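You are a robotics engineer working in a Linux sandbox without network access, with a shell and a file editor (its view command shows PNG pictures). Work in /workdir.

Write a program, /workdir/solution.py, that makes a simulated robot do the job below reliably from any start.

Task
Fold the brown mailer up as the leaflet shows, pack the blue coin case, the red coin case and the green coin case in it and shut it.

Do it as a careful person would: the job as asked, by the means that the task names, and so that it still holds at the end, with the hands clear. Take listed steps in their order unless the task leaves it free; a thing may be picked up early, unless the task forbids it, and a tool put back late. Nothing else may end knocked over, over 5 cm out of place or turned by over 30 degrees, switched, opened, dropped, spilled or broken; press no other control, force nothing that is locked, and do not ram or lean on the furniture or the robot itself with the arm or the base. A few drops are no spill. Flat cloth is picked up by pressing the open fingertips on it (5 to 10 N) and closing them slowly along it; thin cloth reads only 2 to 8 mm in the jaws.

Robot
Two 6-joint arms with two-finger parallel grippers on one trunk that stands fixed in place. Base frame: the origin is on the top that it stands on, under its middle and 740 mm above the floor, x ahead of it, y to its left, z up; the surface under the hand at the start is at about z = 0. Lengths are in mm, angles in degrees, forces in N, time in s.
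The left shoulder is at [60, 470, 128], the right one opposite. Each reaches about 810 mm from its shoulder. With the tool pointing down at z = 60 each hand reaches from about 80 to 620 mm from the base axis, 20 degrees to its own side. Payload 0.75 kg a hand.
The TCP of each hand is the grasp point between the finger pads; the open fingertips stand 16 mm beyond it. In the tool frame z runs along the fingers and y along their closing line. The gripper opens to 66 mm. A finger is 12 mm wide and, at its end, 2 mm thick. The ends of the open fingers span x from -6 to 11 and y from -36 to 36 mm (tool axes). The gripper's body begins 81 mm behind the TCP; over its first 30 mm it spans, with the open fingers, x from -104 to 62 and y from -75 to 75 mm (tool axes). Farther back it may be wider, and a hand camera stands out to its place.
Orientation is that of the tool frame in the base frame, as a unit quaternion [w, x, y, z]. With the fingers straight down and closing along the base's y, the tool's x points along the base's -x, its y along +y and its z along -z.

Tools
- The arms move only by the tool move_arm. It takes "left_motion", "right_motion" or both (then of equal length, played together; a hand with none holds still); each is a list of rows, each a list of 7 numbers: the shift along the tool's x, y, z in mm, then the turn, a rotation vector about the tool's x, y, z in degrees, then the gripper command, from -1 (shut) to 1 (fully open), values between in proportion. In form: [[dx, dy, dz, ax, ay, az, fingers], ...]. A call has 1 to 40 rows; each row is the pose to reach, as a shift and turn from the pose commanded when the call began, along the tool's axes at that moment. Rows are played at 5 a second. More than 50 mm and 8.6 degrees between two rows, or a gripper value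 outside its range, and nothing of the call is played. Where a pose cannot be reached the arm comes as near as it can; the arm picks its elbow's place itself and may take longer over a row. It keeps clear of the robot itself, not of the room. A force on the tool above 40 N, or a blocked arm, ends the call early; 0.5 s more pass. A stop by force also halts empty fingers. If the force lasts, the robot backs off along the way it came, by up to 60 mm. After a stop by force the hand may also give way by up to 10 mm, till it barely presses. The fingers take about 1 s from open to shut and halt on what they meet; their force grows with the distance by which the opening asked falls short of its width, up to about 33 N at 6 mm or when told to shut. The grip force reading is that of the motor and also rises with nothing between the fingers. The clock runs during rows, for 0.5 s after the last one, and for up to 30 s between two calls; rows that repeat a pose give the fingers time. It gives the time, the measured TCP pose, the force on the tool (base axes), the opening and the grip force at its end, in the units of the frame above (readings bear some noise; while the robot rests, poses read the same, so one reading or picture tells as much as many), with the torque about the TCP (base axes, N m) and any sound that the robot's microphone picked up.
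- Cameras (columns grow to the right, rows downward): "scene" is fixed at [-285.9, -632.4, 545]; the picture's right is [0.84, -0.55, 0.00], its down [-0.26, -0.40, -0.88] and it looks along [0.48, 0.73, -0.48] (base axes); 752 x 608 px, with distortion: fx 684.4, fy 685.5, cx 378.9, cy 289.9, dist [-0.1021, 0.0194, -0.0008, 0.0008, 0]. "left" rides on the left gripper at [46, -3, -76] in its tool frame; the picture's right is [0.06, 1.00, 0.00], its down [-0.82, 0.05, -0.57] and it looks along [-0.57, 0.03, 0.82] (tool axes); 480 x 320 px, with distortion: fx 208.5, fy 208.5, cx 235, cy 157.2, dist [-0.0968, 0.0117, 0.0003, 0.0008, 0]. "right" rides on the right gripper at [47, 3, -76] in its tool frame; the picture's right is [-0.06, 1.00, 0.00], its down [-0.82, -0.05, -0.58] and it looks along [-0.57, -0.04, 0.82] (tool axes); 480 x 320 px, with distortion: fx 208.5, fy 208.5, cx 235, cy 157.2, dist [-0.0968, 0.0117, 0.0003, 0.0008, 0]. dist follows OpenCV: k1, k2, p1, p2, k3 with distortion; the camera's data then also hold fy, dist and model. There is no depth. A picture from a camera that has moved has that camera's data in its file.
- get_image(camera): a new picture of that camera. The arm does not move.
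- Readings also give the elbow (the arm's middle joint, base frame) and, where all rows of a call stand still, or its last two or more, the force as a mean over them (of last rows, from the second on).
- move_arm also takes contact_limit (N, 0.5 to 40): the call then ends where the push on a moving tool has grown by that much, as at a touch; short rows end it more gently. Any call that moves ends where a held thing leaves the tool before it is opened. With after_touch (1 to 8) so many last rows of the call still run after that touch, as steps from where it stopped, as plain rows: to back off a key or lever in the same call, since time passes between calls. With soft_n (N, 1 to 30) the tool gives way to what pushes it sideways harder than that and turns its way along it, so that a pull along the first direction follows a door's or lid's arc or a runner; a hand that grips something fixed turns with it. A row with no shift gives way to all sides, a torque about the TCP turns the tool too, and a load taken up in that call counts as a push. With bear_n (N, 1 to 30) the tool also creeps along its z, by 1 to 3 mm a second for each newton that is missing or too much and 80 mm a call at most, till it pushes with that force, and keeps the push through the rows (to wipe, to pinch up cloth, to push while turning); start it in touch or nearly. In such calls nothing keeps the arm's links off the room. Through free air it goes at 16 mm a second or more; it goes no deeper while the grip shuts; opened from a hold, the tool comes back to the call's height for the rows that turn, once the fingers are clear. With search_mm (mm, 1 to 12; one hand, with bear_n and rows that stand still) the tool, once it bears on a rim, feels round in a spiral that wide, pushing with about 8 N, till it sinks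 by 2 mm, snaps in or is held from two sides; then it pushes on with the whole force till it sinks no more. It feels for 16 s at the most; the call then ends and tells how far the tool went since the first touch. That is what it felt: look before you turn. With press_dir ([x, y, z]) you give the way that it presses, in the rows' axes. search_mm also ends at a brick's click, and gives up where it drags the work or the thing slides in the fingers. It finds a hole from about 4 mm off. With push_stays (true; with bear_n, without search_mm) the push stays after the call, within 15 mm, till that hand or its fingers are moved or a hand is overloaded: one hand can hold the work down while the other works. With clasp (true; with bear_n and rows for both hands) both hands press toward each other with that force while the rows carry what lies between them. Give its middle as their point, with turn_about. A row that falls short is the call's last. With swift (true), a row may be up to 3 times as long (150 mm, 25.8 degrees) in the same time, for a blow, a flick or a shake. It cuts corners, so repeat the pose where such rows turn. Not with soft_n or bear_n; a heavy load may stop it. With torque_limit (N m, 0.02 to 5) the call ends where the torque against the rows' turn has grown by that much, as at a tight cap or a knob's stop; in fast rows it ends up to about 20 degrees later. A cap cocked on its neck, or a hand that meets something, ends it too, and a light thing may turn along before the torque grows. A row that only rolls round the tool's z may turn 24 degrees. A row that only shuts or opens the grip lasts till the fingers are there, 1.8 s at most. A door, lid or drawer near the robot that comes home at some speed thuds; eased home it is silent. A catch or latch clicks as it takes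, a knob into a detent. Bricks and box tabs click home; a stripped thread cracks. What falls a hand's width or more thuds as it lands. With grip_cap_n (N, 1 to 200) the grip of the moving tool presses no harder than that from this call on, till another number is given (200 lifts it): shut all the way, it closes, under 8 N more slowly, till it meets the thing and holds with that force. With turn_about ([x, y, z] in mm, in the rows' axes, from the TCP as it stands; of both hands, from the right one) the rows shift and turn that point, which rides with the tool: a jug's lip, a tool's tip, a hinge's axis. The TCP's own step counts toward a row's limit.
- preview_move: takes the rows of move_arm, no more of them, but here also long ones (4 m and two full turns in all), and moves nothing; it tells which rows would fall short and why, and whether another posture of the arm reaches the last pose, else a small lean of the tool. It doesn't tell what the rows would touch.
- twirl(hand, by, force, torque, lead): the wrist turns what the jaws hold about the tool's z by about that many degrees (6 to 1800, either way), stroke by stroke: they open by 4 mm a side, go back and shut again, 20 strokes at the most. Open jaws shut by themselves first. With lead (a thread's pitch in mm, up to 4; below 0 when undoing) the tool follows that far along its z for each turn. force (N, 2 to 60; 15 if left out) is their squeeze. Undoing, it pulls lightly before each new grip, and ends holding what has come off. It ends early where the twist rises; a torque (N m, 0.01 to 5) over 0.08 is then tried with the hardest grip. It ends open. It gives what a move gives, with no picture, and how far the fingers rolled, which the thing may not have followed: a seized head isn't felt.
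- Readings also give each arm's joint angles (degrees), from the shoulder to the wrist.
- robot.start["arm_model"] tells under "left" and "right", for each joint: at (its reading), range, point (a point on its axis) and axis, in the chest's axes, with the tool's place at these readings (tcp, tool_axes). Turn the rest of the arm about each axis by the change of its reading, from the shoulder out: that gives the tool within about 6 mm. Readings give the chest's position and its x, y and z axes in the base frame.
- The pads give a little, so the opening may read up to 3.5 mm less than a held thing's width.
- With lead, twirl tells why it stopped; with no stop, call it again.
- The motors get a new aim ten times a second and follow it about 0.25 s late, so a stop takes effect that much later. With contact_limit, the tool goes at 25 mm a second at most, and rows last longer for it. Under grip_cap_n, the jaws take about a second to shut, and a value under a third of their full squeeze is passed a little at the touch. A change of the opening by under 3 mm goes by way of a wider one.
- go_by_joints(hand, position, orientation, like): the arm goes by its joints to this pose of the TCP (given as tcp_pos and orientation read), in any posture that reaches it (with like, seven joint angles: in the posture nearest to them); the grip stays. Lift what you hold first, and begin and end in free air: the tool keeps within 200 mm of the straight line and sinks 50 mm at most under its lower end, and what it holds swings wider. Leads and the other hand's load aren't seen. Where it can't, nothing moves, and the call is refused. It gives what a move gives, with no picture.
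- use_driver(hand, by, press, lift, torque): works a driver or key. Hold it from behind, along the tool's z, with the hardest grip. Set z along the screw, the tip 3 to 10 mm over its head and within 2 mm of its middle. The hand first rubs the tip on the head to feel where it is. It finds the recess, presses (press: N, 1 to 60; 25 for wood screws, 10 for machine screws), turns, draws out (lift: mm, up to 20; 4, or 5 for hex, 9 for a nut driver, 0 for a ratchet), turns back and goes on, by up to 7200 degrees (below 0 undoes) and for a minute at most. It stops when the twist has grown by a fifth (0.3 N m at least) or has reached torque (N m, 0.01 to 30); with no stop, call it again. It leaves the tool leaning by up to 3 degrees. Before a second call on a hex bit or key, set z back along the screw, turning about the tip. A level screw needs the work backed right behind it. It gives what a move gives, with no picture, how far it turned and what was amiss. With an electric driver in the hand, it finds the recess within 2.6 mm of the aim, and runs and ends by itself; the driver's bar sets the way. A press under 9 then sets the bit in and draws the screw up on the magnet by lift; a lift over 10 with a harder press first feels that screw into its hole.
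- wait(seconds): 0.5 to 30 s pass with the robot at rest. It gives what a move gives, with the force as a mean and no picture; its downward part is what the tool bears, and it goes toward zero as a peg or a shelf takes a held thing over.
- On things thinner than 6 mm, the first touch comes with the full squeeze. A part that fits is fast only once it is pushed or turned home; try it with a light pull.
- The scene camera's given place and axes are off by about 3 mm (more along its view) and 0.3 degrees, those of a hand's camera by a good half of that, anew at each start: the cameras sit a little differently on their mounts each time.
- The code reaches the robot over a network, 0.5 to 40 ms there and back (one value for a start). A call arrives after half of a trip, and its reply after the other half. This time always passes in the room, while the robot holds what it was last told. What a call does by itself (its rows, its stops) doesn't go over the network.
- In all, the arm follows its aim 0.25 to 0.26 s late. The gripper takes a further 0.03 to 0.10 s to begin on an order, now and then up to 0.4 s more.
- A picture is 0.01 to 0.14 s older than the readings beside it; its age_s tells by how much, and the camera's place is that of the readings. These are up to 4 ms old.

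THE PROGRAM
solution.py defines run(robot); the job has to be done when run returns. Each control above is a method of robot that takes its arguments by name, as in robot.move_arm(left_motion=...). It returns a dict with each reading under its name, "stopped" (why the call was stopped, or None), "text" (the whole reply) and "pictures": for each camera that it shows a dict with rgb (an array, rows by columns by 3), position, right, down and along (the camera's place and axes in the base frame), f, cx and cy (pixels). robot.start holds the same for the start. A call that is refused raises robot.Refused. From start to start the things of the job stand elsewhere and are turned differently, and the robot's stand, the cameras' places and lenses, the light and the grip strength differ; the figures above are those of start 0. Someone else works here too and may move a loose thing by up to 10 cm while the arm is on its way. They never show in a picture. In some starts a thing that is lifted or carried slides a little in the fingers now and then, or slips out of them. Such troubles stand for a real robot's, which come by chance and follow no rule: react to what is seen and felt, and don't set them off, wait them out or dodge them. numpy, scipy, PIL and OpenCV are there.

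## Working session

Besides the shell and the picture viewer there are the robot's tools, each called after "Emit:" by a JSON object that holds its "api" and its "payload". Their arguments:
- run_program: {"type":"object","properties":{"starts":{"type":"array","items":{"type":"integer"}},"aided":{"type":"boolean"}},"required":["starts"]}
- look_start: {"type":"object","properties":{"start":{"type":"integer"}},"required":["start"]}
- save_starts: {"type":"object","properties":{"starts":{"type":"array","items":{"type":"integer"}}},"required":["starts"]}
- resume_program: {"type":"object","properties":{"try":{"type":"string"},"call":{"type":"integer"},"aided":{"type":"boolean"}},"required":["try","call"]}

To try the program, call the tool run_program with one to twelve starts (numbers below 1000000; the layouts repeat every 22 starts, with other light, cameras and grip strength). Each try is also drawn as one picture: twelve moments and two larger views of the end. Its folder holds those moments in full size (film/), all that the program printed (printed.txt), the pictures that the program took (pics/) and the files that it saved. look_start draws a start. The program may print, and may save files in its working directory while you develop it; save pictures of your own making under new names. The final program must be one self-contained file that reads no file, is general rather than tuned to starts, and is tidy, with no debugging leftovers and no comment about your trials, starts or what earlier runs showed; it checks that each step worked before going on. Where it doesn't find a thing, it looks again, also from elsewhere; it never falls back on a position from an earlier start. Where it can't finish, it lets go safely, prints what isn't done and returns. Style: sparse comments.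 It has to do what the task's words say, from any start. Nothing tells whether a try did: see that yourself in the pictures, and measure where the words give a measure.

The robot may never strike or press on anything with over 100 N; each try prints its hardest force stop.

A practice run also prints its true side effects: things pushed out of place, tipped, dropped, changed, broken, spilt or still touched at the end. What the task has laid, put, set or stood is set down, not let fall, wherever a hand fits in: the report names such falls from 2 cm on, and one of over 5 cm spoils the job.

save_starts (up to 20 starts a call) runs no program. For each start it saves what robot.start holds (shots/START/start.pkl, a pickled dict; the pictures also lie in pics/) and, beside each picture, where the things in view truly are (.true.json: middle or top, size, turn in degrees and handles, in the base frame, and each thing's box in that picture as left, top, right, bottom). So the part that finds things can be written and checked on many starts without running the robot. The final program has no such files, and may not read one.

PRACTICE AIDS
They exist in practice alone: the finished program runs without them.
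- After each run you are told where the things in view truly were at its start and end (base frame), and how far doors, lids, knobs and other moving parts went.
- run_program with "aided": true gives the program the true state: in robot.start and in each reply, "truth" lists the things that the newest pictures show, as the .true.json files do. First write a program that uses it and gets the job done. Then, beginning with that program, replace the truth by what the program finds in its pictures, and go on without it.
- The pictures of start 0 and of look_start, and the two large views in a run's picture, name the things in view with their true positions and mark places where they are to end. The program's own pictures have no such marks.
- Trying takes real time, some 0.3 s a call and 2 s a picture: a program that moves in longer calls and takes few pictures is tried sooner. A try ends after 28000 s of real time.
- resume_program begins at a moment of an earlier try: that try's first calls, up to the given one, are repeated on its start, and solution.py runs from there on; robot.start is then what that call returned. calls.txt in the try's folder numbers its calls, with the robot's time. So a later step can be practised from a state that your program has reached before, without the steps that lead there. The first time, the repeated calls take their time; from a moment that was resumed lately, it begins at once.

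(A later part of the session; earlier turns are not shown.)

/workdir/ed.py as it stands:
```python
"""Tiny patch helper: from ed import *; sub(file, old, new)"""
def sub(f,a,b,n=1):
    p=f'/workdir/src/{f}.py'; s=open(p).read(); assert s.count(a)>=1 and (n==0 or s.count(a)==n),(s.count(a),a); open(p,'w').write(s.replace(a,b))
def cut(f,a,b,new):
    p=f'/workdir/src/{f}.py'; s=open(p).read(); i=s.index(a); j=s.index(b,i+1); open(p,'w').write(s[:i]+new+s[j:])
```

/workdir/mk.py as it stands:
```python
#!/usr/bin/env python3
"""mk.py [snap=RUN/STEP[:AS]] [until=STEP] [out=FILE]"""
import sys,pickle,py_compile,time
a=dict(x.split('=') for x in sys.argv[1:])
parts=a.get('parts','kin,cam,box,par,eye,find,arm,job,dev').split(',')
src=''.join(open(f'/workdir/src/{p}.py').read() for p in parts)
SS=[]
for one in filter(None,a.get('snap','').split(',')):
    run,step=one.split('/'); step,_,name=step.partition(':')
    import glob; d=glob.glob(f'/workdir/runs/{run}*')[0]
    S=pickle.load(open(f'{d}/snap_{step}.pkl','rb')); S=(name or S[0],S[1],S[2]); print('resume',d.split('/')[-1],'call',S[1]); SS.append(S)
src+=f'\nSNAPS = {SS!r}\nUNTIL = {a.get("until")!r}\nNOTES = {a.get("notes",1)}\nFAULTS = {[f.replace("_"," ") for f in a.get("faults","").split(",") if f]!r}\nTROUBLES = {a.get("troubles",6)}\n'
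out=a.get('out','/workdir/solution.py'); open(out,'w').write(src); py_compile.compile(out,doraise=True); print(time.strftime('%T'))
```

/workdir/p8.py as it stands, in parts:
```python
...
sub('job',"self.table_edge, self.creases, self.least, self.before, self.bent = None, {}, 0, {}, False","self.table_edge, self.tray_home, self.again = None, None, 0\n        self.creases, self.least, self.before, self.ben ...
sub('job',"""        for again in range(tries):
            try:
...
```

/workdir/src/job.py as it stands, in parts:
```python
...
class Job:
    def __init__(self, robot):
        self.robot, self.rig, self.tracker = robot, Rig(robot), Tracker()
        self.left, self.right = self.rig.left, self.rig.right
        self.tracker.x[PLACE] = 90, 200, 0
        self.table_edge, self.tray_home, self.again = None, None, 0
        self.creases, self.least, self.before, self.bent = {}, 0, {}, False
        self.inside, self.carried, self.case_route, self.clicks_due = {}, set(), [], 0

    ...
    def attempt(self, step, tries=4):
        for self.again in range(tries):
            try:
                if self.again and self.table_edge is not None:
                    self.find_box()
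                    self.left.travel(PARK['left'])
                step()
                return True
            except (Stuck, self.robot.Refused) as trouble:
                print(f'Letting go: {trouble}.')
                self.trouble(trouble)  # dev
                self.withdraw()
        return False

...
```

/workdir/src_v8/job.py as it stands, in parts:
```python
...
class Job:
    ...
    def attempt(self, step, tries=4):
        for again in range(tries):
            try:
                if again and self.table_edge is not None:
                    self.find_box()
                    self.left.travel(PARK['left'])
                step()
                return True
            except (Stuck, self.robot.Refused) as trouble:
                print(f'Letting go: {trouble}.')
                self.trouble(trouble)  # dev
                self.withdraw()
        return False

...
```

```bash
cd /workdir; cat src/par.py src/eye.py src/find.py
```

```text
HANDS = ('left', 'right')
ZERO_SPREAD = np.array([.8, .5, .7, 1.6, 1.3, 2.8])
PLAY_SPREAD = np.array([.1, .07, .13, .12, .2, .15])
TRUST, CLUTTER = .3, .25
FINGER = np.array([[-18, -1, -38], [-5, -1, 16], [10, -1, 16], [10, 2, 16], [18, 24, -36]])

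NAMES = list(PANELS)
BOX, PLACE, LEVEL, SCENE = np.arange(6), np.array([0, 1, 5]), np.array([2, 3, 4]), np.arange(6, 12)
ZERO, PLAY, MOUNT = ({hand: np.arange(6) + 12 + 18 * i + 6 * k for i, hand in enumerate(HANDS)} for k in range(3))
ANGLE = {name: 48 + i for i, name in enumerate(NAMES[1:])}
SIZE = 48 + len(ANGLE)

def lineage(name): return [] if name == 'base' else [name] + lineage(PANELS[name][0])

def edge_points():
    """Points along the blank's cuts and creases: panel, place, direction, outward normal, and whether it is a crease."""
    def inside(name, p): return cv2.pointPolygonTest(np.array(PANELS[name][3], np.float32), (float(p[0]), float(p[1])), False) > 0
    rows = []
    for i, (name, (parent, *_, outline)) in enumerate(PANELS.items()):
        for loop in [outline] + SLOTS * (name == 'base'):
            loop = np.array(loop, float)
            for a, b in zip(loop, np.roll(loop, -1, 0)):
                length = np.linalg.norm(b - a)
                if length < 7: continue
                t = (b - a) / length
                out = np.array([t[1], -t[0]])
                hole = len(loop) == 4 and np.ptp(loop[:, 1]) < 5
                out = -out if (cv2.pointPolygonTest(np.float32(loop), tuple(map(float, (a + b) / 2 + out)), False) > 0) != hole else out
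                for s in np.arange(2.5, length - 2, 2.5):
                    p = a + t * s
                    across = [n for n in NAMES if inside(n, p + .4 * out) and not hole]
                    if across in ([], [parent]): rows.append((i, *p, *t, *out, bool(across)))
    rows = np.array(rows, float)
    flat = lambda xy, z=0.: np.c_[xy, np.full(len(xy), z)]
    return rows[:, 0].astype(int), flat(rows[:, 1:3], CARD / 2), flat(rows[:, 3:5]), flat(rows[:, 5:7]), rows[:, 7] > 0

EDGES = edge_points()
MOVES = np.array([[n in lineage(name) for n in ANGLE] for name in NAMES])
SHEET = np.full((880, 880), -1, np.int16)
for i, name in enumerate(NAMES):
    cv2.fillPoly(SHEET, [np.int32(np.round((np.array(PANELS[name][3]) + [140, 220]) * 2))], i)

def visible_edges(angles, eye):
    """The edges that an eye at this place in the box's frame can see: panel, place, direction, and whether it is a mere line."""
    panel, point, along, out, crease = EDGES
    F = fold(angles)
    A, t = (np.array([F[n][k] for n in NAMES]) for k in (0, 1))
    turn = lambda v: np.einsum('nij,nj->ni', A[panel], v)
    point, along, out, up = turn(point) + t[panel], turn(along), turn(out), A[panel][:, :, 2]
    parent = np.array([NAMES.index(PANELS[n][0] or n) for n in NAMES])[panel]
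    up2 = np.where(crease[:, None], A[parent][:, :, 2], up)
    facing = lambda v: (v * (eye - point)).sum(1) / np.linalg.norm(eye - point, axis=1)
    middle = (up + up2) / np.linalg.norm(up + up2, axis=1, keepdims=True)
    half = (middle * up).sum(1)
    parts = []
    for s in (1, -1):
        a, b = facing(s * up) > 0, facing(np.where(crease[:, None], s * up2, out)) > 0
        show = np.where(crease & ((s > 0) | (half > .97)), a & b, a | b)
        spot = point + s * middle * CARD / 2 / (np.maximum(half, .5) if s > 0 else np.ones_like(half))[:, None]
        parts.append([v[show] for v in (panel, parent * crease + panel * ~crease, spot, along, crease & (half > .97))])
    panel, other, point, along, line = map(np.concatenate, zip(*parts))
    clear = point[:, 2] > -12
    for i in range(len(NAMES)):
        e, q = (eye - t[i]) @ A[i], (point - t[i]) @ A[i]
        for z in (.2, CARD - .2):
            with np.errstate(all='ignore'):
                k = (z - q[:, 2]) / (e[2] - q[:, 2])
            k = np.where((k > 0) & (k < 1), k, 0)
            cell = np.clip(np.round((q[:, :2] + k[:, None] * (e - q)[:, :2] + [140, 220]) * 2), 0, 879).astype(int)
            clear &= ~((k > 0) & (SHEET[cell[:, 1], cell[:, 0]] == i) & (panel != i) & (other != i))
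    return panel[clear], point[clear], along[clear], line[clear]

class Shot:
    """A picture, with the readings that belong to it and the mask of what the robot hides."""
    def __init__(self, name, picture, reading):
        self.name, self.cam = name, Cam(picture)
        rgb = cv2.GaussianBlur(self.cam.rgb.astype(np.float32), (0, 0), .8)
        r, g, b = np.moveaxis(np.log(rgb + 12), 2, 0)
        self.tone = np.dstack([(r + g + b) / 3, 1.6 * (r - b), 2.5 * (g - (r + b) / 2)])
        dark = (rgb.max(2) < 48) | ((r - b < .2) & (np.abs(r - g) < .12) & (rgb.max(2) < 130))
        block, fingers = np.ones((7, 7) if name in HANDS else (5, 5)), np.zeros(dark.shape, np.uint8)
        if name in HANDS:
            p, R = np.array(reading[name + '_tcp_pos']), q2R(reading[name + '_orientation'])
            self.q = read_joints(reading, name)
            self.mount = R.T @ (self.cam.p - p), R.T @ self.cam.C
            for s in (1, -1):
                uv = self.cam.project((FINGER + [0, reading[name + '_finger_gap'] / 2, 0]) * [1, s, 1], *self.mount)
                cv2.fillPoly(fingers, [np.int32(np.r_[uv, [[240 + 900 * s, uv[-1, 1] + 20], [240 + 900 * s, 900], [2 * uv[0, 0] - uv[1, 0], 900]]])], 1)
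        self.unhidden, self.free = (cv2.erode(1 - hidden, block, borderValue=0).astype(np.float32)
                                    for hidden in (fingers, fingers | cv2.morphologyEx(dark.astype(np.uint8), cv2.MORPH_OPEN, block)))

    def peaks(self, uv, along, line, width, reach):
        """For each point, where up to five likely edges cross its normal, and how clear they are."""
        normal = along[:, ::-1] * [1, -1]
        off = np.arange(-reach - 8, reach + 8.1, .5 if reach < 12 else 1)
        step = off[1] - off[0]
        grid = uv[:, None, None] + normal[:, None, None] * off[:, None, None] + along[:, None, None] * np.arange(-6, 7, 2)[:, None]
        gx, gy = np.moveaxis(grid.reshape(len(uv), -1, 2).astype(np.float32), 2, 0)
        strip = cv2.remap(self.tone, gx, gy, cv2.INTER_LINEAR, borderMode=cv2.BORDER_REPLICATE).reshape(*grid.shape[:3], 3).mean(2)
        free = cv2.remap(self.free, gx, gy, cv2.INTER_NEAREST).reshape(grid.shape[:3]).min(2)
        step_edge = np.linalg.norm(gaussian_filter1d(strip, .8 / step, 1, order=1), axis=2) / step
        valley = [gaussian_filter1d(strip[..., 0], s / step, 1, order=2) * (s / step) ** 2 for s in (1.6, 3.2)]
        strength = np.where(line[:, None], np.where((width > 1.5)[:, None], valley[1], valley[0]) / .007, step_edge / .016)
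        a, b, c = strength[:, :-2], strength[:, 1:-1], strength[:, 2:]
        worth = np.where((b > a) & (b >= c) & (b > 0) & (np.abs(off[1:-1]) <= reach), b * b / (b * b + 1) + .15 * np.tanh(b / 6), 0) * free[:, 1:-1]
        top = np.argsort(-worth, 1)[:, :5]
        pick = lambda v: np.take_along_axis(v, top, 1)
        return off[1:-1][top] + step * pick((a - c) / np.minimum(2 * (a - 2 * b + c), -1e-6)), pick(worth)

    def edginess(self, level):
        """For twelve directions, how clear an edge runs through each pixel."""
        slopes = [cv2.Sobel(self.tone, -1, *d) / 8 for d in ((1, 0), (0, 1))]
        for c, s in cs(np.arange(0, 180, 15)).T:
            stroke = cv2.line(np.zeros((13, 13), np.float32), *[(int(round(6 + k * c)), int(round(6 + k * s))) for k in (-6, 6)], 1)
            power = (cv2.filter2D(slopes[1] * c - slopes[0] * s, -1, stroke / stroke.sum()) ** 2).sum(2)
            yield power / (power + level ** 2)

def scan(cam, maps, point, along, middle, yaw, steps, turns):
    """Scores an outline on a picture's edge maps at a grid of places. Gives score, x, y and yaw, the best first."""
    maps = np.pad(maps, ((0, 0), (1, 1), (1, 1)))
    shifts = np.array([(middle[0] + a, middle[1] + b, 0) for a in steps for b in steps])
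    found = []
    for turn in yaw + turns:
        X = shifts[:, None] + point @ rz(turn).T
        uv = cam.project(X)
        d = cam.project(X + along @ rz(turn).T) - uv
        cell = np.clip(np.round(uv + 1), 0, [cam.w + 1, cam.h + 1]).astype(int)
        score = maps[np.round(np.arctan2(d[..., 1], d[..., 0]) * 12 / np.pi).astype(int) % 12, cell[..., 1], cell[..., 0]].mean(1)
        found += [(score[i], *shifts[i, :2], turn) for i in np.argsort(-score)[:12]]
    return np.array(sorted(found, reverse=True))

def twists(axes, points):
    return np.c_[np.cross(points, axes), axes] * np.pi / 180

def free_twists(axes, point):
    return np.r_[np.c_[axes, np.zeros((3, 3))], twists(axes, point)]

class Tracker:
    """A Kalman filter over the box's pose, its creases' angles, and the errors of the arms and cameras."""
    def __init__(self):
        self.x, self.P = np.zeros(SIZE), np.zeros((SIZE, SIZE))
        self.rng = np.random.default_rng(0)
        self.doubt(SCENE, [3, 3, 4, .3, .3, .3])
        for hand in HANDS:
            self.doubt(ZERO[hand], ZERO_SPREAD)
            self.doubt(PLAY[hand], PLAY_SPREAD)
            self.doubt(MOUNT[hand], [1.2, 1.2, 1.8, .2, .2, .2])

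    def doubt(self, index, spread): self.P[index, index] += np.square(spread)

    def expect(self, index, value, spread):
        self.x[index], self.P[index], self.P[:, index] = value, 0, 0
        self.doubt(index, spread)

    @staticmethod
    def box(x): return x[:3], vec2R([x[3], x[4], 0]) @ rz(x[5])

    @staticmethod
    def angles(x): return {name: x[i] for name, i in ANGLE.items()}

    def camera(self, shot, x):
        """The camera's pose, and how each part of the state moves it."""
        moves = np.zeros((SIZE, 6))
        if shot.name in HANDS:
            hand, index = shot.name, MOUNT[shot.name]
            points, axes, p, R = chain(hand, shot.q + x[ZERO[hand]] + x[PLAY[hand]])
            moves[ZERO[hand]] = moves[PLAY[hand]] = twists(axes, points)
            p, C = p + R @ shot.mount[0], R @ shot.mount[1]
        else:
            index, p, C = SCENE, shot.cam.p, shot.cam.C
        moves[index] = free_twists(C.T, p)
        return p + C @ x[index[:3]], C @ vec2R(x[index[3:]]), moves

    def edges(self, shot, x):
        """Evenly spread points of the box's outline in a picture, and how the state shifts them across it."""
        p, C, moves = self.camera(shot, x)
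        origin, B = self.box(x)
        panel, point, along, line = visible_edges(self.angles(x), (p - origin) @ B)
        point, along = point @ B.T + origin, along @ B.T
        uv = shot.cam.project(point, p, C)
        along = shot.cam.project(point + along, p, C) - uv
        size = np.linalg.norm(along, axis=1)
        cell = np.clip(uv, 0, [shot.cam.w - 1, shot.cam.h - 1]).astype(int)
        good = (shot.free[cell[:, 1], cell[:, 0]] > 0) & (size > .12) & (size < 9)
        good &= np.diff(np.floor(np.cumsum(2.5 * size * good) / 10), prepend=0) > 0
        panel, point, uv, line, along = panel[good], point[good], uv[good], line[good], (along / (size[:, None] + 1e-9))[good]
        normal = along[:, ::-1] * [1, -1]
        pull = np.stack([((shot.cam.project(point + e, p, C) - uv) * normal).sum(1) for e in np.eye(3) * .1], 1) * 10
        moves = -moves
        moves[BOX] = free_twists(np.eye(3), origin)
        F = fold(self.angles(x))
        for name, i in ANGLE.items():
            parent, at, way, _ = PANELS[name]
            A, t = F[parent]
            moves[i] = twists((B @ A @ [way[1], -way[0], 0])[None], B @ (A @ [*at, CARD / 2] + t) + origin)
        J = np.c_[pull, np.cross(point, pull)] @ moves.T
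        J[:, 48:] *= MOVES[panel]
        return uv, along, line, np.linalg.norm(pull, axis=1), J

    def match(self, J, at, worth, noise, mean, root, tries):
        """The change of state that best lays the outline on the edges found, with each point's weight."""
        U, S, V = np.linalg.svd(J @ root, full_matrices=False)
        keep = max(3, (S > .7).sum())
        A, basis, base = U[:, :keep] * S[:keep], root @ V[:keep].T, J @ mean
        wide = np.linalg.norm(A, axis=1)
        def shares(z, sigma):
            return worth * np.exp(-.5 * ((at - (base + z @ A.T)[..., None]) / sigma[:, None]) ** 2) * (noise / sigma)[:, None] ** .5
        def score(z, sigma): return TRUST * np.log1p(shares(z, sigma).sum(2) / CLUTTER).sum(1) - .5 * (z * z).sum(1)
        if tries:
            z = self.rng.normal(size=(tries, keep)) * np.where(np.arange(keep) < 7, 1.15, .3) * self.rng.uniform(.3, 1, (tries, 1)) ** .5
            z = z[np.argsort(-score(z, np.hypot(noise, .22 * wide)))[:40]]
            ladder = np.hypot(noise, np.geomspace(.3, .02, 12)[:, None] * wide)
        else:
            z = (V[:keep] @ np.linalg.lstsq(root, -mean, rcond=1e-6)[0])[None]
            ladder = noise * np.geomspace(1.8, 1, 6)[:, None]
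        for sigma in ladder:
            share = shares(z, sigma)
            share /= share.sum(2, keepdims=True) + CLUTTER
            weight = TRUST * share.sum(2) / sigma ** 2
            H = np.swapaxes(weight[..., None] * A, 1, 2) @ A + np.eye(keep)
            z = np.linalg.solve(H, ((TRUST * (share * (at - base[:, None])).sum(2) / sigma ** 2) @ A)[..., None])[..., 0]
        scores = score(z, noise)
        best = np.argmax(scores)
        return mean + basis @ z[best], share[best].sum(1), scores[best]

    def placed(self, shot):
        """The picture's camera, put where it most likely stood."""
        cam = copy.copy(shot.cam)
        cam.p, cam.C, _ = self.camera(shot, self.x)
        return cam

    def search(self, shot, guess, reach, turn):
        """The likeliest places of the box within this reach and turn of the supposed one."""
        x = self.x.copy()
        for index, value, _ in guess: x[index] = value
        cam, (origin, B) = self.placed(shot), self.box(x)
        _, point, along, _ = visible_edges(self.angles(x), (cam.p - origin) @ B)
        if len(point) < 40: return []
        point, along = (v[::max(1, len(v) // 130)] for v in (point, along))
        middle, maps = point.mean(0) * [1, 1, 0], []
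        for edge in shot.edginess(.016):
            near = cv2.dilate(edge * shot.free, cv2.getStructuringElement(cv2.MORPH_ELLIPSE, (7, 7))) * shot.free
            maps.append((near - cv2.blur(near, (45, 45)) / (cv2.blur(shot.free, (45, 45)) + 1e-3)) * shot.free)
        places = []
        for _, *place in scan(cam, maps, point - middle, along, origin + B @ middle, self.x[5], np.arange(-reach, reach + 1, 6.), np.arange(-turn, turn + 1, 3.)):
            if len(places) < 5 and all((np.abs(np.subtract(place, other)) > [13, 13, 7]).any() for other in places): places.append(place)
        return [np.r_[place[:2] - (rz(place[2]) @ middle)[:2], place[2]] for place in places]

    def fit(self, shots, start=None):
        """Fits the state to pictures. Gives a score, the state, its covariance, and how well each outline point matched."""
        x = self.x.copy() if start is None else start.copy()
        w, V = np.linalg.eigh(self.P)
        root = V[:, w > 1e-7] * np.sqrt(w[w > 1e-7])
        for tries in (1200, 500, 0, 0) if start is None else (0, 0):
            parts = []
            for shot in shots:
                uv, along, line, width, J = self.edges(shot, x)
                if len(uv) < 3: continue
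                reach = np.clip(np.percentile(2.6 * np.linalg.norm(J @ root, axis=1) + np.abs(J @ (self.x - x)), 85), 6, 40) if tries else 6
                parts.append((J, *shot.peaks(uv, along, line, width, int(reach)), np.hypot(.75, .45 * width)))
            if not parts: return -99, self.x, self.P, np.zeros(1)
            J, at, worth, noise = map(np.concatenate, zip(*parts))
            change, share, score = self.match(J, at, worth, noise, self.x - x, root, tries)
            x += change
        A = J @ root * np.sqrt(TRUST * share)[:, None] / noise[:, None]
        return score - .2 * len(share), x, root @ np.linalg.solve(A.T @ A + np.eye(A.shape[1]), root.T), share

    def best(self, shots, guesses):
        """The best of the fits that begin with each guess: a list of parts of the state, with their values and spreads.
        The first guess is the likeliest."""
        x, P, fits = self.x, self.P, []
        for guess in guesses:
            self.x, self.P = x.copy(), P.copy()
            for part in guess: self.expect(*part)
            fits.append(self.fit(shots))
        self.x, self.P = x, P
        self.fits = fits  # dev
        return max(fits, key=lambda fit: fit[0] + 3 * (fit is fits[0]))

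    def accept(self, fit, points=25):
        _, x, P, share = fit
        good = len(share) >= points and share.mean() > .45
        self.quality = len(share), share.mean()  # dev
        if good: self.x, self.P = x, P
        return good

    def locate(self, shots, reach, turn, guesses):
        """Looks for the box all over this reach and turn."""
        tries = [[*guess, (PLACE, place, [8, 8, 4])] for guess in guesses for shot in shots for place in self.search(shot, guess, reach, turn)]
        if not tries: return False
        start = self.best(shots, tries)[1]
        x, P = self.x.copy(), self.P.copy()
        self.expect(PLACE, start[PLACE], [60, 60, 30])
        for index, *_ in guesses[0]: self.expect(index, start[index], 8)
        if self.accept(self.fit(shots, start)): return True
        self.x, self.P = x, P
        return False

CASES = {'blue': (84, 46), 'red': (60, 44), 'green': (44, 44)}
CASE_HEIGHT, TRAY, TRAY_SIZE = 16, 4, (146, 266)
# The card's glow warms all in the box. Each colour is sought there with the card balanced to this tint.
CARD_TINT = {'blue': (.78, .7, .485), 'red': (1, .725, .485), 'green': (.97, .725, .47)}

def coloured(rgb, colour):
    r, g, b = np.moveaxis(cv2.GaussianBlur(rgb.astype(np.float32), (0, 0), .7) + 6, 2, 0)
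    if colour == 'blue': return (b > 1.03 * r) & (b > 1.05 * g)
    if colour == 'green': return (g > r) & (g > 1.13 * b)
    return (r > 1.45 * g) & (g - b < .27 * (r - g))

def sample(cam, image, points):
    uv = cam.project(points).astype(np.float32)
    return cv2.remap(image.astype(np.float32), uv[..., 0], uv[..., 1], cv2.INTER_LINEAR)

def plane(xs, ys, z): return np.stack([*np.meshgrid(xs, ys), np.full((len(ys), len(xs)), z)], 2)

def table_edge(tracker, shots):
    """Where the table begins, along x."""
    xs, slope = np.arange(-110, -20, .5), 0
    grid, (origin, B) = plane(xs, np.arange(60, 380, 2.), 0), tracker.box(tracker.x)
    cell = np.clip(np.round((((grid - origin) @ B)[..., :2] + [140, 220]) * 2), 0, 879).astype(int)
    for shot in shots:
        cam = tracker.placed(shot)
        bare = cv2.erode(np.uint8((SHEET[cell[..., 1], cell[..., 0]] < 0) & (sample(cam, shot.unhidden, grid) > .99)), np.ones((5, 21)))
        slope += (np.gradient(sample(cam, shot.tone, grid), axis=1) * bare[..., None]).sum(0)
    return xs[np.argmax(gaussian_filter1d(np.linalg.norm(slope, axis=1), 3))]

class CaseView:
    """A picture that is searched for coin cases."""
    def __init__(self, shot, cam):
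        self.cam, self.unhidden = cam, shot.unhidden
        self.masks = {colour: coloured(cam.rgb, colour) * shot.unhidden for colour in CASES}
        self.maps = np.array([np.where(shot.unhidden > 0, edge, .3) for edge in shot.edginess(.06)])

    def spots(self, colour, floor):
        """Places where a patch of this colour about as large as a case lies."""
        grid = plane(np.arange(-70, 370, 3.), np.arange(-430, 400, 3.), floor + 12)
        plan, r = sample(self.cam, self.masks[colour], grid), 3 * np.hypot(*np.mgrid[-24:25, -24:25])
        disc, ring = r < 48, (r > 58) & (r < 72)
        lump = cv2.filter2D(cv2.GaussianBlur(plan, (0, 0), 3), -1, disc / disc.sum() - 1.6 * ring / ring.sum())
        top = (lump == cv2.dilate(lump, np.ones((19, 19)))) & (lump > .03)
        return grid[top][np.argsort(-lump[top])[:3], :2]

    def scan(self, colour, floor, place, steps, turns):
        view, half, parts = (self.cam.p - [*place[:2], floor]) @ rz(place[2]), np.array(CASES[colour]) / 2, []
        for out in cs(np.arange(0, 360, 90)).T:
            along = np.array([-out[1], out[0]])
            for z in [CASE_HEIGHT] + [0] * bool(view[:2] @ out > .15 * view[2]):
                parts += [[*(out + t * along) * half, floor + z, *along, 0] for t in np.linspace(-.8, .8, 9)]
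        return scan(self.cam, self.maps, *np.split(np.array(parts), 2, 1), place, place[2], steps, turns)[0]

    def fit(self, colour, floor, spot, yaws, reach):
        """The best fit of a case's outline near a spot: how well its edges and its colour match, and its place."""
        best = max((self.scan(colour, floor, [*spot, yaw], np.arange(-reach, reach + 1, 2.), np.arange(-12, 15, 6.)) for yaw in yaws), key=lambda f: f[0])
        edges, *place = self.scan(colour, floor, best[1:], np.arange(-3, 3.1, .5), np.arange(-5, 5.1, 1))
        top = plane(*[np.linspace(-k, k, 20) / 2 for k in CASES[colour]], floor + 10) @ rz(place[2]).T + [*place[:2], 0]
        shares = {c: sample(self.cam, mask, top).mean() for c, mask in self.masks.items()}
        around = np.c_[cs(np.arange(0, 360, 10)).T * (np.array(CASES[colour]) * .7 + 14), np.full(36, floor + 10)] @ rz(place[2]).T + [*place[:2], 0]
        return edges, shares.pop(colour) - max(shares.values()) - 3 * sample(self.cam, self.masks[colour], around[None]).mean(), np.array(place)

    def room(self, colour, grip):
        """How far it is from either side of a case to its neighbours, along the closing line of this grip."""
        others, rooms = sum(mask for c, mask in self.masks.items() if c != colour), []
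        for side in 1, -1:
            lane = plane(np.arange(-24, 25, 2.), side * (CASES[colour][1] / 2 + np.arange(26)), TRAY + 12) @ rz(grip[3]).T + [*grip[:2], 0]
            taken, seen = (sample(self.cam, mask, lane).sum(1) for mask in (others, self.unhidden))
            rooms.append(np.argmax(np.r_[taken > .3 * seen + 1, True]))
        return np.array(rooms)

def find_case(views, colour, floor):
    """The place and bearing of a coin case, or None."""
    found = [(0, None)]
    for view in views:
        for spot in view.spots(colour, floor):
            edges, tint, place = view.fit(colour, floor, spot, range(0, 180, 30), 22)
            on_cloth = place[0] > 350 and place[1] > 0
            if edges > .7 and tint > .08 and not on_cloth: found.append((edges + .3 * min(tint, .5), place))
    return max(found, key=lambda f: f[0])[1]

def tray_corners(place):
    return np.array([[1, 1], [1, -1], [-1, -1], [-1, 1]]) * TRAY_SIZE / 2 @ rz(place[2])[:2, :2].T + place[:2]

def find_tray(shot, cam):
    """The place and bearing of the cases' tray, told by its dark rim, or None."""
    grid, fits = plane(np.arange(-100, 440, 2.), np.arange(-440, 220, 2.), 9), []
    shade = cv2.morphologyEx(sample(cam, shot.tone[..., 0], grid), cv2.MORPH_BLACKHAT, np.ones((9, 9)))
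    dark = np.where(sample(cam, shot.unhidden, grid) > .99, shade / (shade + .2), .25)
    for yaw in range(0, 180, 2):
        rim = cv2.polylines(np.zeros((161, 161), np.float32), [np.int32(np.round(tray_corners([160, 160, yaw]) / 2))], True, 1)
        score = cv2.filter2D(dark, -1, rim / rim.sum())
        fits.append((score.max(), *grid.reshape(-1, 3)[score.argmax(), :2], yaw))
    score, *place = max(fits)
    find_tray.fits = fits  # dev
    return np.array(place) if score > .45 else None

def bare_spot(shot, cam, place):
    """A spot on the tray's floor near its middle that no case is close to."""
    plan = plane(np.arange(-70, 71, 2.), np.arange(-130, 131, 2.), TRAY + 8)
    grid = plan @ rz(place[2]).T + [*place[:2], 0]
    tone, seen = sample(cam, shot.tone, grid), sample(cam, shot.unhidden, grid) > .99
    bare = seen & (np.linalg.norm(tone - np.median(tone[seen], 0), axis=2) < .3)
    room = 2 * cv2.distanceTransform(np.pad(np.uint8(bare), 1), cv2.DIST_L2, 3)[1:-1, 1:-1]
    return grid.reshape(-1, 3)[np.argmax(np.minimum(room, 24) - .08 * np.linalg.norm(plan, axis=2)), :2]
```

```bash
cd /workdir; python3 - <<'E'
from ed import *
sub('job',"self.table_edge, self.tray_home, self.again = None, None, 0","self.table_edge, self.tray_home = None, None")
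sub('job',"for self.again in range(tries):","for again in range(tries):")
sub('job',"if self.again and self.table_edge","if again and self.table_edge")
E
./mk.py && timeout 300 python3 fake.py start=20 lim=5 2>&1 | tail -5; ./final.py; rm -rf src_v10; cp -r src src_v10
```

```text
13:05:12
  t=495 shut_lid<attempt  n=5 L:tuck/big=-18@0 L:tuck/rail=-15@2 L:lid/rail=2@0
  t=496 shut_lid<attempt swift n=4 L:tuck/rail=-14@0 L:tuck/g1=-3@1
  t=513 put_tray_back<attempt swift n=5 R:outerR/f-1=5@0
== end 301 529.1000000000006

unused: []
1744 lines; longest 191 ; dev words: ['.log', '.log']
```

Emit:
{"api": "run_program", "payload": {"starts": [132,133,134,135,136,137,138,139,140,141,142,143], "aided": false}}

```text
start 132: the program ran to its end; ended at 573 s after 370 calls; force stops 0; side effects: none; picture: runs/076_start132/film.png
truly, at the start (base frame, mm): brown mailer middle [119.0, 211.0, 2.0], turned -69.0 degrees; blue coin case middle [59.0, -206.0, 12.0], turned -114.0 degrees; brown mailer inside top [123.0, 212.0, 3.0], turned -69.0 degrees; red coin case middle [135.0, -245.0, 12.0], turned -122.0 degrees; green coin case middle [211.0, -283.0, 12.0], turned -111.0 degrees; red cloth middle [431.0, 130.0, 10.0], its own corners [[387.0, 323.0, 1.0], [374.0, -62.0, 1.0], [503.0, -63.0, 1.0], [478.0, 325.0, 2.0]], 41% lying open; brown mailer right lid wing middle [313.0, 176.0, 2.0], turned to -0.0 degrees (shut 90.0, open 0.0); brown tray middle [460.0, -230.0, 15.0], turned -90.0 degrees; brown mailer right back ear middle [238.0, 135.0, 2.0], turned to -0.0 degrees (shut 90.0, open 0.0); brown mailer right inner wall middle [187.0, 37.0, 2.0], turned to 0.0 degrees (shut 90.0, open 0.0); brown mailer right wall top middle [176.0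, 67.0, 2.0], turned to 0.0 degrees (shut 90.0, open 0.0); brown mailer right outer wall middle [164.0, 97.0, 2.0], turned to -0.0 degrees (shut 90.0, open 0.0); brown mailer lid middle [275.0, 272.0, 2.0], turned to 0.3 degrees (shut 90.0, open 0.0); brown mailer tuck flap middle [349.0, 301.0, 3.0], turned to 0.0 degrees (shut 90.0, open 0.0); brown mailer back wall middle [198.0, 242.0, 2.0], turned to 0.1 degrees (shut 90.0, open 0.0); grey goods tray middle [135.0, -245.0, 6.0], turned -117.0 degrees
truly, at the end (base frame, mm): brown mailer middle [197.0, 122.0, 2.0], turned -109.0 degrees; brown mailer back wall middle [250.0, 103.0, 31.0], turned to 88.4 degrees (shut 90.0, open 0.0); brown mailer lid middle [200.0, 120.0, 59.0], turned to 92.4 degrees (shut 90.0, open 0.0); brown mailer right back ear middle [197.0, 26.0, 30.0], turned to 89.5 degrees (shut 90.0, open 0.0); brown mailer tuck flap middle [149.0, 139.0, 32.0], turned to 86.6 degrees (shut 90.0, open 0.0); brown mailer front wall middle [143.0, 141.0, 30.0], turned to 86.8 degrees (shut 90.0, open 0.0); brown mailer right lid wing middle [173.0, 46.0, 38.0], turned to 97.3 degrees (shut 90.0, open 0.0); brown mailer right wall top middle [167.0, 36.0, 60.0], turned to 78.6 degrees (shut 90.0, open 0.0); brown mailer left wall top middle [227.0, 207.0, 60.0], turned to 80.2 degrees (shut 90.0, open 0.0); brown mailer right inner wall middle [168.0, 40.0, 32.0], turned to 100.5 degrees (shut 90.0, open 0.0); brown mailer right outer wall middle [166.0, 33.0, 31.0], turned to 89.6 degrees (shut 90.0, open 0.0); brown mailer right front ear middle [136.0, 47.0, 31.0], turned to 89.5 degrees (shut 90.0, open 0.0); brown mailer left inner wall middle [226.0, 203.0, 32.0], turned to 99.0 degrees (shut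 90.0, open 0.0); brown mailer left outer wall middle [228.0, 210.0, 31.0], turned to 89.6 degrees (shut 90.0, open 0.0); red cloth middle [446.0, 134.0, 8.0], its own corners [[412.0, 331.0, 4.0], [371.0, -43.0, 1.0], [500.0, -61.0, 1.0], [520.0, 317.0, 2.0]], 45% lying open; leaflet middle [628.0, 140.0, 133.0], turned -90.0 degrees
truly, parts that move: brown mailer right lid wing turns from 90 (shut) to 0 (open) degrees: -0 at the start, -0 to 168.1 on the way, 97.3 at the end; brown mailer right back ear turns from 90 (shut) to 0 (open) degrees: -0 at the start, -26.6 to 155.6 on the way, 89.5 at the end; brown mailer right inner wall turns from 90 (shut) to 0 (open) degrees: 0 at the start, 0 to 111.6 on the way, 100.5 at the end; brown mailer right wall top turns from 90 (shut) to 0 (open) degrees: 0 at the start, 0 to 89.4 on the way, 78.6 at the end; brown mailer right outer wall turns from 90 (shut) to 0 (open) degrees: -0 at the start, -1 to 90.6 on the way, 89.6 at the end; brown mailer lid turns from 90 (shut) to 0 (open) degrees: 0.3 at the start, -0 to 92.4 on the way, 92.4 at the end; brown mailer tuck flap turns from 90 (shut) to 0 (open) degrees: 0 at the start, -0.8 to 112.8 on the way, 86.6 at the end; brown mailer back wall turns from 90 (shut) to 0 (open) degrees: 0.1 at the start, 0 to 147.4 on the way, 88.4 at the end
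The mailer is folded, packed and shut.

start 133: the program ran to its end; ended at 547 s after 349 calls; force stops 0; side effects: none; picture: runs/076_start133/film.png
truly, at the start (base frame, mm): brown mailer middle [56.0, 194.0, 2.0], turned -108.0 degrees; blue coin case middle [169.0, -271.0, 12.0], turned 46.0 degrees; red coin case middle [111.0, -208.0, 12.0], turned 38.0 degrees; green coin case middle [54.0, -146.0, 12.0], turned 49.0 degrees; brown tray middle [460.0, -180.0, 15.0], turned -90.0 degrees; brown mailer tuck flap middle [290.0, 117.0, 2.0], turned to -0.0 degrees (shut 90.0, open 0.0); red cloth middle [432.0, 180.0, 10.0], its own corners [[387.0, 373.0, 1.0], [374.0, -13.0, 1.0], [503.0, -13.0, 1.0], [478.0, 375.0, 2.0]], 41% lying open; brown mailer lid middle [215.0, 142.0, 2.0], turned to -0.0 degrees (shut 90.0, open 0.0); brown mailer left lid wing middle [248.0, 240.0, 2.0], turned to 0.0 degrees (shut 90.0, open 0.0); ring light middle [465.0, -430.0, 126.0], turned -90.0 degrees; brown mailer right lid wing middle [184.0, 43.0, 2.0], turned to 0.0 degrees (shut 90.0, open 0.0); yellow plug middle [248.0, -406.0, 6.0], turned 0.0 degrees; brown mailer back wall middle [136.0, 168.0, 2.0], turned to -0.0 degrees (shut 90.0, open 0.0); leaflet middle [631.0, 162.0, 133.0], turned -88.0 degrees; grey goods tray middle [111.0, -208.0, 6.0], turned 43.0 degrees; brown mailer left back ear middle [170.0, 277.0, 2.0], turned to 0.0 degrees (shut 90.0, open 0.0)
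truly, at the end (base frame, mm): brown mailer middle [210.0, 118.0, 2.0], turned -109.0 degrees; brown mailer back wall middle [264.0, 100.0, 31.0], turned to 86.1 degrees (shut 90.0, open 0.0); brown mailer lid middle [215.0, 117.0, 57.0], turned to 96.2 degrees (shut 90.0, open 0.0); brown mailer right back ear middle [212.0, 22.0, 31.0], turned to 89.5 degrees (shut 90.0, open 0.0); brown mailer front wall middle [156.0, 137.0, 30.0], turned to 87.3 degrees (shut 90.0, open 0.0); brown mailer tuck flap middle [162.0, 134.0, 30.0], turned to 82.7 degrees (shut 90.0, open 0.0); brown mailer right lid wing middle [190.0, 41.0, 36.0], turned to 96.7 degrees (shut 90.0, open 0.0); brown mailer right wall top middle [181.0, 33.0, 60.0], turned to 78.0 degrees (shut 90.0, open 0.0); brown mailer left wall top middle [239.0, 204.0, 60.0], turned to 80.1 degrees (shut 90.0, open 0.0); brown mailer right inner wall middle [182.0, 36.0, 32.0], turned to 101.1 degrees (shut 90.0, open 0.0); brown mailer right outer wall middle [180.0, 30.0, 31.0], turned to 89.6 degrees (shut 90.0, open 0.0); brown mailer right front ear middle [150.0, 43.0, 30.0], turned to 89.5 degrees (shut 90.0, open 0.0); brown mailer left inner wall middle [238.0, 200.0, 32.0], turned to 99.1 degrees (shut 90.0, open 0.0); brown mailer left outer wall middle [240.0, 207.0, 31.0], turned to 89.6 degrees (shut 90.0, open 0.0); red cloth middle [432.0, 180.0, 10.0], its own corners [[387.0, 373.0, 1.0], [374.0, -13.0, 1.0], [503.0, -13.0, 1.0], [478.0, 375.0, 2.0]], 41% lying open; brown tray middle [460.0, -180.0, 15.0], turned -90.0 degrees
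truly, parts that move: brown mailer tuck flap turns from 90 (shut) to 0 (open) degrees: -0 at the start, -0 to 107.3 on the way, 82.7 at the end; brown mailer lid turns from 90 (shut) to 0 (open) degrees: -0 at the start, -0 to 96.2 on the way, 96.2 at the end; brown mailer left lid wing turns from 90 (shut) to 0 (open) degrees: 0 at the start, 0 to 168.6 on the way, 97.3 at the end; brown mailer right lid wing turns from 90 (shut) to 0 (open) degrees: 0 at the start, -0.7 to 167.3 on the way, 96.7 at the end; brown mailer back wall turns from 90 (shut) to 0 (open) degrees: -0 at the start, -0 to 148.2 on the way, 86.1 at the end; brown mailer left back ear turns from 90 (shut) to 0 (open) degrees: 0 at the start, -11.4 to 158.2 on the way, 89.6 at the end; brown mailer left outer wall turns from 90 (shut) to 0 (open) degrees: -0 at the start, -0.1 to 90.5 on the way, 89.6 at the end; brown mailer left wall top turns from 90 (shut) to 0 (open) degrees: 0 at the start, -2.1 to 91.1 on the way, 80.1 at the end
The mailer is folded, packed and shut.

start 134: the program ran to its end; ended at 544 s after 348 calls; force stops 0; side effects: none; picture: runs/076_start134/film.png
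truly, at the start (base frame, mm): brown mailer middle [107.0, 254.0, 2.0], turned -64.0 degrees; blue coin case middle [60.0, -152.0, 12.0], turned -82.0 degrees; brown mailer inside top [111.0, 256.0, 3.0], turned -64.0 degrees; red coin case middle [145.0, -145.0, 12.0], turned -90.0 degrees; green coin case middle [230.0, -137.0, 12.0], turned -79.0 degrees; microphone middle [465.0, -480.0, 96.0], turned -90.0 degrees; ring light middle [465.0, -380.0, 126.0], turned -90.0 degrees; red plug middle [336.0, -479.0, 6.0], turned 0.0 degrees; red plug middle [290.0, -479.0, 6.0], turned 0.0 degrees; yellow lead middle [225.0, -482.0, 3.0]; brown mailer right lid wing middle [304.0, 234.0, 2.0], turned to 0.0 degrees (shut 90.0, open 0.0); brown mailer lid middle [258.0, 327.0, 2.0], turned to -0.0 degrees (shut 90.0, open 0.0); brown mailer tuck flap middle [329.0, 361.0, 2.0], turned to -0.0 degrees (shut 90.0, open 0.0); red cloth middle [432.0, 230.0, 10.0], its own corners [[387.0, 423.0, 1.0], [374.0, 37.0, 1.0], [503.0, 37.0, 1.0], [478.0, 425.0, 2.0]], 41% lying open; brown mailer back wall middle [183.0, 291.0, 2.0], turned to -0.0 degrees (shut 90.0, open 0.0); brown mailer right back ear middle [232.0, 187.0, 2.0], turned to 0.0 degrees (shut 90.0, open 0.0)
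truly, at the end (base frame, mm): brown mailer middle [201.0, 127.0, 2.0], turned -109.0 degrees; brown mailer back wall middle [254.0, 109.0, 31.0], turned to 89.2 degrees (shut 90.0, open 0.0); brown mailer lid middle [203.0, 126.0, 58.0], turned to 92.7 degrees (shut 90.0, open 0.0); brown mailer tuck flap middle [152.0, 144.0, 30.0], turned to 86.5 degrees (shut 90.0, open 0.0); brown mailer front wall middle [147.0, 146.0, 30.0], turned to 86.3 degrees (shut 90.0, open 0.0); brown mailer right lid wing middle [177.0, 51.0, 37.0], turned to 97.3 degrees (shut 90.0, open 0.0); brown mailer right wall top middle [172.0, 42.0, 60.0], turned to 79.0 degrees (shut 90.0, open 0.0); brown mailer right inner wall middle [173.0, 45.0, 32.0], turned to 100.2 degrees (shut 90.0, open 0.0); brown mailer left wall top middle [230.0, 212.0, 60.0], turned to 79.9 degrees (shut 90.0, open 0.0); brown mailer right outer wall middle [171.0, 39.0, 31.0], turned to 89.6 degrees (shut 90.0, open 0.0); brown mailer right front ear middle [141.0, 52.0, 31.0], turned to 89.5 degrees (shut 90.0, open 0.0); brown mailer left inner wall middle [229.0, 209.0, 32.0], turned to 99.3 degrees (shut 90.0, open 0.0); brown mailer left outer wall middle [231.0, 215.0, 31.0], turned to 89.6 degrees (shut 90.0, open 0.0); red cloth middle [432.0, 230.0, 10.0], its own corners [[387.0, 423.0, 1.0], [374.0, 37.0, 1.0], [503.0, 37.0, 1.0], [478.0, 425.0, 2.0]], 41% lying open; brown tray middle [460.0, -130.0, 15.0], turned -90.0 degrees; grey goods tray middle [145.0, -145.0, 6.0], turned -85.0 degrees
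truly, parts that move: brown mailer right lid wing turns from 90 (shut) to 0 (open) degrees: 0 at the start, -0.4 to 168.4 on the way, 97.3 at the end; brown mailer lid turns from 90 (shut) to 0 (open) degrees: -0 at the start, -0.1 to 92.7 on the way, 92.7 at the end; brown mailer tuck flap turns from 90 (shut) to 0 (open) degrees: -0 at the start, -0 to 110.9 on the way, 86.5 at the end; brown mailer back wall turns from 90 (shut) to 0 (open) degrees: -0 at the start, -0 to 147.7 on the way, 89.2 at the end; brown mailer right back ear turns from 90 (shut) to 0 (open) degrees: 0 at the start, -27.7 to 154.5 on the way, 89.5 at the end; brown mailer front wall turns from 90 (shut) to 0 (open) degrees: 0 at the start, 0 to 138.4 on the way, 86.3 at the end; brown mailer right outer wall turns from 90 (shut) to 0 (open) degrees: -0 at the start, -1.1 to 90.5 on the way, 89.6 at the end; brown mailer left outer wall turns from 90 (shut) to 0 (open) degrees: -0 at the start, -0 to 90.5 on the way, 89.6 at the end
The mailer is folded, packed and shut.

start 135: the program ran to its end; ended at 549 s after 356 calls; force stops 0; side effects: none; picture: runs/076_start135/film.png
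truly, at the start (base frame, mm): brown mailer middle [123.0, 155.0, 2.0], turned -79.0 degrees; blue coin case middle [20.0, -146.0, 12.0], turned -98.0 degrees; brown mailer inside top [126.0, 156.0, 3.0], turned -79.0 degrees; red coin case middle [104.0, -162.0, 12.0], turned -106.0 degrees; green coin case middle [187.0, -178.0, 12.0], turned -95.0 degrees; brown tray middle [460.0, -230.0, 15.0], turned -90.0 degrees; brown mailer right lid wing middle [308.0, 87.0, 2.0], turned to -0.0 degrees (shut 90.0, open 0.0); brown mailer lid middle [287.0, 188.0, 2.0], turned to 0.6 degrees (shut 90.0, open 0.0); red cloth middle [430.0, 131.0, 10.0], its own corners [[372.0, 320.0, 1.0], [375.0, -61.0, 1.0], [502.0, -63.0, 1.0], [478.0, 325.0, 2.0]], 42% lying open; brown mailer tuck flap middle [364.0, 204.0, 3.0], turned to 0.2 degrees (shut 90.0, open 0.0); brown mailer right back ear middle [227.0, 59.0, 2.0], turned to 0.0 degrees (shut 90.0, open 0.0); brown mailer back wall middle [206.0, 172.0, 2.0], turned to -0.0 degrees (shut 90.0, open 0.0); brown mailer left lid wing middle [267.0, 289.0, 2.0], turned to -0.0 degrees (shut 90.0, open 0.0); brown mailer right outer wall middle [147.0, 35.0, 2.0], turned to 0.2 degrees (shut 90.0, open 0.0); brown mailer right wall top middle [153.0, 3.0, 2.0], turned to -0.0 degrees (shut 90.0, open 0.0); brown mailer left back ear middle [181.0, 283.0, 2.0], turned to 0.0 degrees (shut 90.0, open 0.0)
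truly, at the end (base frame, mm): brown mailer middle [200.0, 120.0, 2.0], turned -109.0 degrees; brown mailer back wall middle [254.0, 101.0, 31.0], turned to 86.8 degrees (shut 90.0, open 0.0); brown mailer lid middle [204.0, 118.0, 57.0], turned to 95.5 degrees (shut 90.0, open 0.0); brown mailer right back ear middle [201.0, 24.0, 31.0], turned to 89.5 degrees (shut 90.0, open 0.0); brown mailer front wall middle [146.0, 138.0, 30.0], turned to 87.4 degrees (shut 90.0, open 0.0); brown mailer tuck flap middle [152.0, 136.0, 30.0], turned to 83.4 degrees (shut 90.0, open 0.0); brown mailer right lid wing middle [178.0, 43.0, 36.0], turned to 97.2 degrees (shut 90.0, open 0.0); brown mailer right wall top middle [170.0, 34.0, 60.0], turned to 77.8 degrees (shut 90.0, open 0.0); brown mailer left wall top middle [229.0, 205.0, 60.0], turned to 78.3 degrees (shut 90.0, open 0.0); brown mailer right inner wall middle [171.0, 38.0, 32.0], turned to 101.4 degrees (shut 90.0, open 0.0); brown mailer right outer wall middle [169.0, 31.0, 31.0], turned to 89.6 degrees (shut 90.0, open 0.0); brown mailer left inner wall middle [228.0, 201.0, 32.0], turned to 100.8 degrees (shut 90.0, open 0.0); brown mailer right front ear middle [140.0, 45.0, 30.0], turned to 89.5 degrees (shut 90.0, open 0.0); brown mailer left outer wall middle [230.0, 208.0, 31.0], turned to 89.6 degrees (shut 90.0, open 0.0); red cloth middle [446.0, 131.0, 9.0], its own corners [[376.0, 284.0, 1.0], [360.0, -36.0, 1.0], [500.0, -67.0, 1.0], [489.0, 324.0, 2.0]], 43% lying open; grey goods tray middle [104.0, -162.0, 6.0], turned -101.0 degrees
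truly, parts that move: brown mailer right lid wing turns from 90 (shut) to 0 (open) degrees: -0 at the start, -0.3 to 168.3 on the way, 97.2 at the end; brown mailer lid turns from 90 (shut) to 0 (open) degrees: 0.6 at the start, -0.1 to 95.5 on the way, 95.5 at the end; brown mailer tuck flap turns from 90 (shut) to 0 (open) degrees: 0.2 at the start, -1.1 to 111.2 on the way, 83.4 at the end; brown mailer right back ear turns from 90 (shut) to 0 (open) degrees: 0 at the start, -27.8 to 153.2 on the way, 89.5 at the end; brown mailer back wall turns from 90 (shut) to 0 (open) degrees: -0 at the start, -0.1 to 148.1 on the way, 86.8 at the end; brown mailer left lid wing turns from 90 (shut) to 0 (open) degrees: -0 at the start, -0 to 168.9 on the way, 97.6 at the end; brown mailer right outer wall turns from 90 (shut) to 0 (open) degrees: 0.2 at the start, -1.4 to 90.5 on the way, 89.6 at the end; brown mailer right wall top turns from 90 (shut) to 0 (open) degrees: -0 at the start, -0.1 to 89.3 on the way, 77.8 at the end
The mailer is folded, packed and shut.

start 136: the program ran to its end; ended at 552 s after 359 calls; force stops 0; side effects: none; picture: runs/076_start136/film.png
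truly, at the start (base frame, mm): brown mailer middle [29.0, 206.0, 2.0], turned -79.0 degrees; blue coin case middle [146.0, -70.0, 12.0], turned -160.0 degrees; brown mailer inside top [33.0, 207.0, 3.0], turned -79.0 degrees; red coin case middle [171.0, -151.0, 12.0], turned -168.0 degrees; green coin case middle [197.0, -232.0, 12.0], turned -157.0 degrees; red cloth middle [432.0, 230.0, 10.0], its own corners [[387.0, 423.0, 1.0], [374.0, 38.0, 1.0], [503.0, 37.0, 1.0], [478.0, 425.0, 2.0]], 41% lying open; brown tray middle [460.0, -130.0, 15.0], turned -90.0 degrees; brown mailer tuck flap middle [271.0, 255.0, 2.0], turned to -0.0 degrees (shut 90.0, open 0.0); full nickel tube middle [415.0, 513.0, 42.0], turned 90.0 degrees; leaflet middle [625.0, 224.0, 133.0], turned -88.0 degrees; white push cap middle [350.0, 513.0, 7.0], turned 90.0 degrees; grey goods tray middle [171.0, -151.0, 6.0], turned -163.0 degrees; brown mailer lid middle [193.0, 240.0, 2.0], turned to -0.0 degrees (shut 90.0, open 0.0); brown mailer left lid wing middle [174.0, 341.0, 2.0], turned to 0.0 degrees (shut 90.0, open 0.0); brown mailer right lid wing middle [215.0, 139.0, 2.0], turned to 0.0 degrees (shut 90.0, open 0.0); full nickel tube middle [415.0, 575.0, 42.0], turned 90.0 degrees
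truly, at the end (base frame, mm): brown mailer middle [197.0, 124.0, 2.0], turned -109.0 degrees; brown mailer right back ear middle [199.0, 28.0, 31.0], turned to 89.5 degrees (shut 90.0, open 0.0); brown mailer right wall top middle [168.0, 38.0, 60.0], turned to 78.6 degrees (shut 90.0, open 0.0); brown mailer right lid wing middle [176.0, 46.0, 36.0], turned to 95.9 degrees (shut 90.0, open 0.0); brown mailer right outer wall middle [167.0, 35.0, 31.0], turned to 89.6 degrees (shut 90.0, open 0.0); brown mailer right inner wall middle [169.0, 42.0, 32.0], turned to 100.6 degrees (shut 90.0, open 0.0); grey goods tray middle [173.0, -152.0, 6.0], turned -164.0 degrees; brown mailer back wall middle [251.0, 105.0, 31.0], turned to 86.6 degrees (shut 90.0, open 0.0); brown mailer right front ear middle [137.0, 49.0, 30.0], turned to 89.5 degrees (shut 90.0, open 0.0); brown mailer lid middle [202.0, 122.0, 57.0], turned to 95.8 degrees (shut 90.0, open 0.0); brown tray middle [460.0, -130.0, 15.0], turned -90.0 degrees; brown mailer front wall middle [143.0, 142.0, 30.0], turned to 87.0 degrees (shut 90.0, open 0.0); brown mailer left wall top middle [226.0, 209.0, 60.0], turned to 81.0 degrees (shut 90.0, open 0.0); brown mailer tuck flap middle [149.0, 140.0, 29.0], turned to 83.1 degrees (shut 90.0, open 0.0); brown mailer left inner wall middle [225.0, 205.0, 32.0], turned to 98.2 degrees (shut 90.0, open 0.0); brown mailer left outer wall middle [227.0, 212.0, 31.0], turned to 89.6 degrees (shut 90.0, open 0.0)
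truly, parts that move: brown mailer tuck flap turns from 90 (shut) to 0 (open) degrees: -0 at the start, -0 to 109.2 on the way, 83.1 at the end; brown mailer lid turns from 90 (shut) to 0 (open) degrees: -0 at the start, -0 to 95.8 on the way, 95.8 at the end; brown mailer left lid wing turns from 90 (shut) to 0 (open) degrees: 0 at the start, 0 to 168.1 on the way, 97.1 at the end; brown mailer right lid wing turns from 90 (shut) to 0 (open) degrees: 0 at the start, -0.2 to 170.5 on the way, 95.9 at the end; brown mailer back wall turns from 90 (shut) to 0 (open) degrees: -0 at the start, -0 to 148.1 on the way, 86.6 at the end; brown mailer left back ear turns from 90 (shut) to 0 (open) degrees: 0 at the start, -11.4 to 159.2 on the way, 89.5 at the end; brown mailer right back ear turns from 90 (shut) to 0 (open) degrees: 0 at the start, -27.8 to 153.9 on the way, 89.5 at the end; brown mailer left outer wall turns from 90 (shut) to 0 (open) degrees: -0 at the start, -0 to 90.5 on the way, 89.6 at the end
The mailer is folded, packed and shut.

start 137: the program ran to its end; ended at 661 s after 433 calls; force stops 0; side effects: none; picture: runs/076_start137/film.png
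truly, at the start (base frame, mm): brown mailer middle [126.0, 250.0, 2.0], turned -86.0 degrees; blue coin case middle [68.0, -147.0, 12.0], turned -85.0 degrees; brown mailer inside top [130.0, 250.0, 3.0], turned -86.0 degrees; red coin case middle [153.0, -144.0, 12.0], turned -93.0 degrees; green coin case middle [238.0, -141.0, 12.0], turned -82.0 degrees; brown mailer lid middle [293.0, 262.0, 2.0], turned to 0.3 degrees (shut 90.0, open 0.0); brown mailer tuck flap middle [372.0, 268.0, 3.0], turned to 0.1 degrees (shut 90.0, open 0.0); brown mailer right inner wall middle [139.0, 64.0, 2.0], turned to -0.0 degrees (shut 90.0, open 0.0); brown mailer right back ear middle [217.0, 142.0, 2.0], turned to -0.0 degrees (shut 90.0, open 0.0); brown mailer right lid wing middle [301.0, 159.0, 2.0], turned to -0.0 degrees (shut 90.0, open 0.0); brown mailer left lid wing middle [286.0, 365.0, 2.0], turned to -0.0 degrees (shut 90.0, open 0.0); grey goods tray middle [153.0, -144.0, 6.0], turned -88.0 degrees; brown mailer back wall middle [210.0, 256.0, 2.0], turned to 0.2 degrees (shut 90.0, open 0.0); brown mailer right wall top middle [137.0, 95.0, 2.0], turned to -0.0 degrees (shut 90.0, open 0.0); red cloth middle [432.0, 180.0, 10.0], its own corners [[387.0, 373.0, 1.0], [374.0, -12.0, 1.0], [503.0, -13.0, 1.0], [478.0, 375.0, 2.0]], 41% lying open; brown mailer right outer wall middle [135.0, 128.0, 2.0], turned to 0.0 degrees (shut 90.0, open 0.0)
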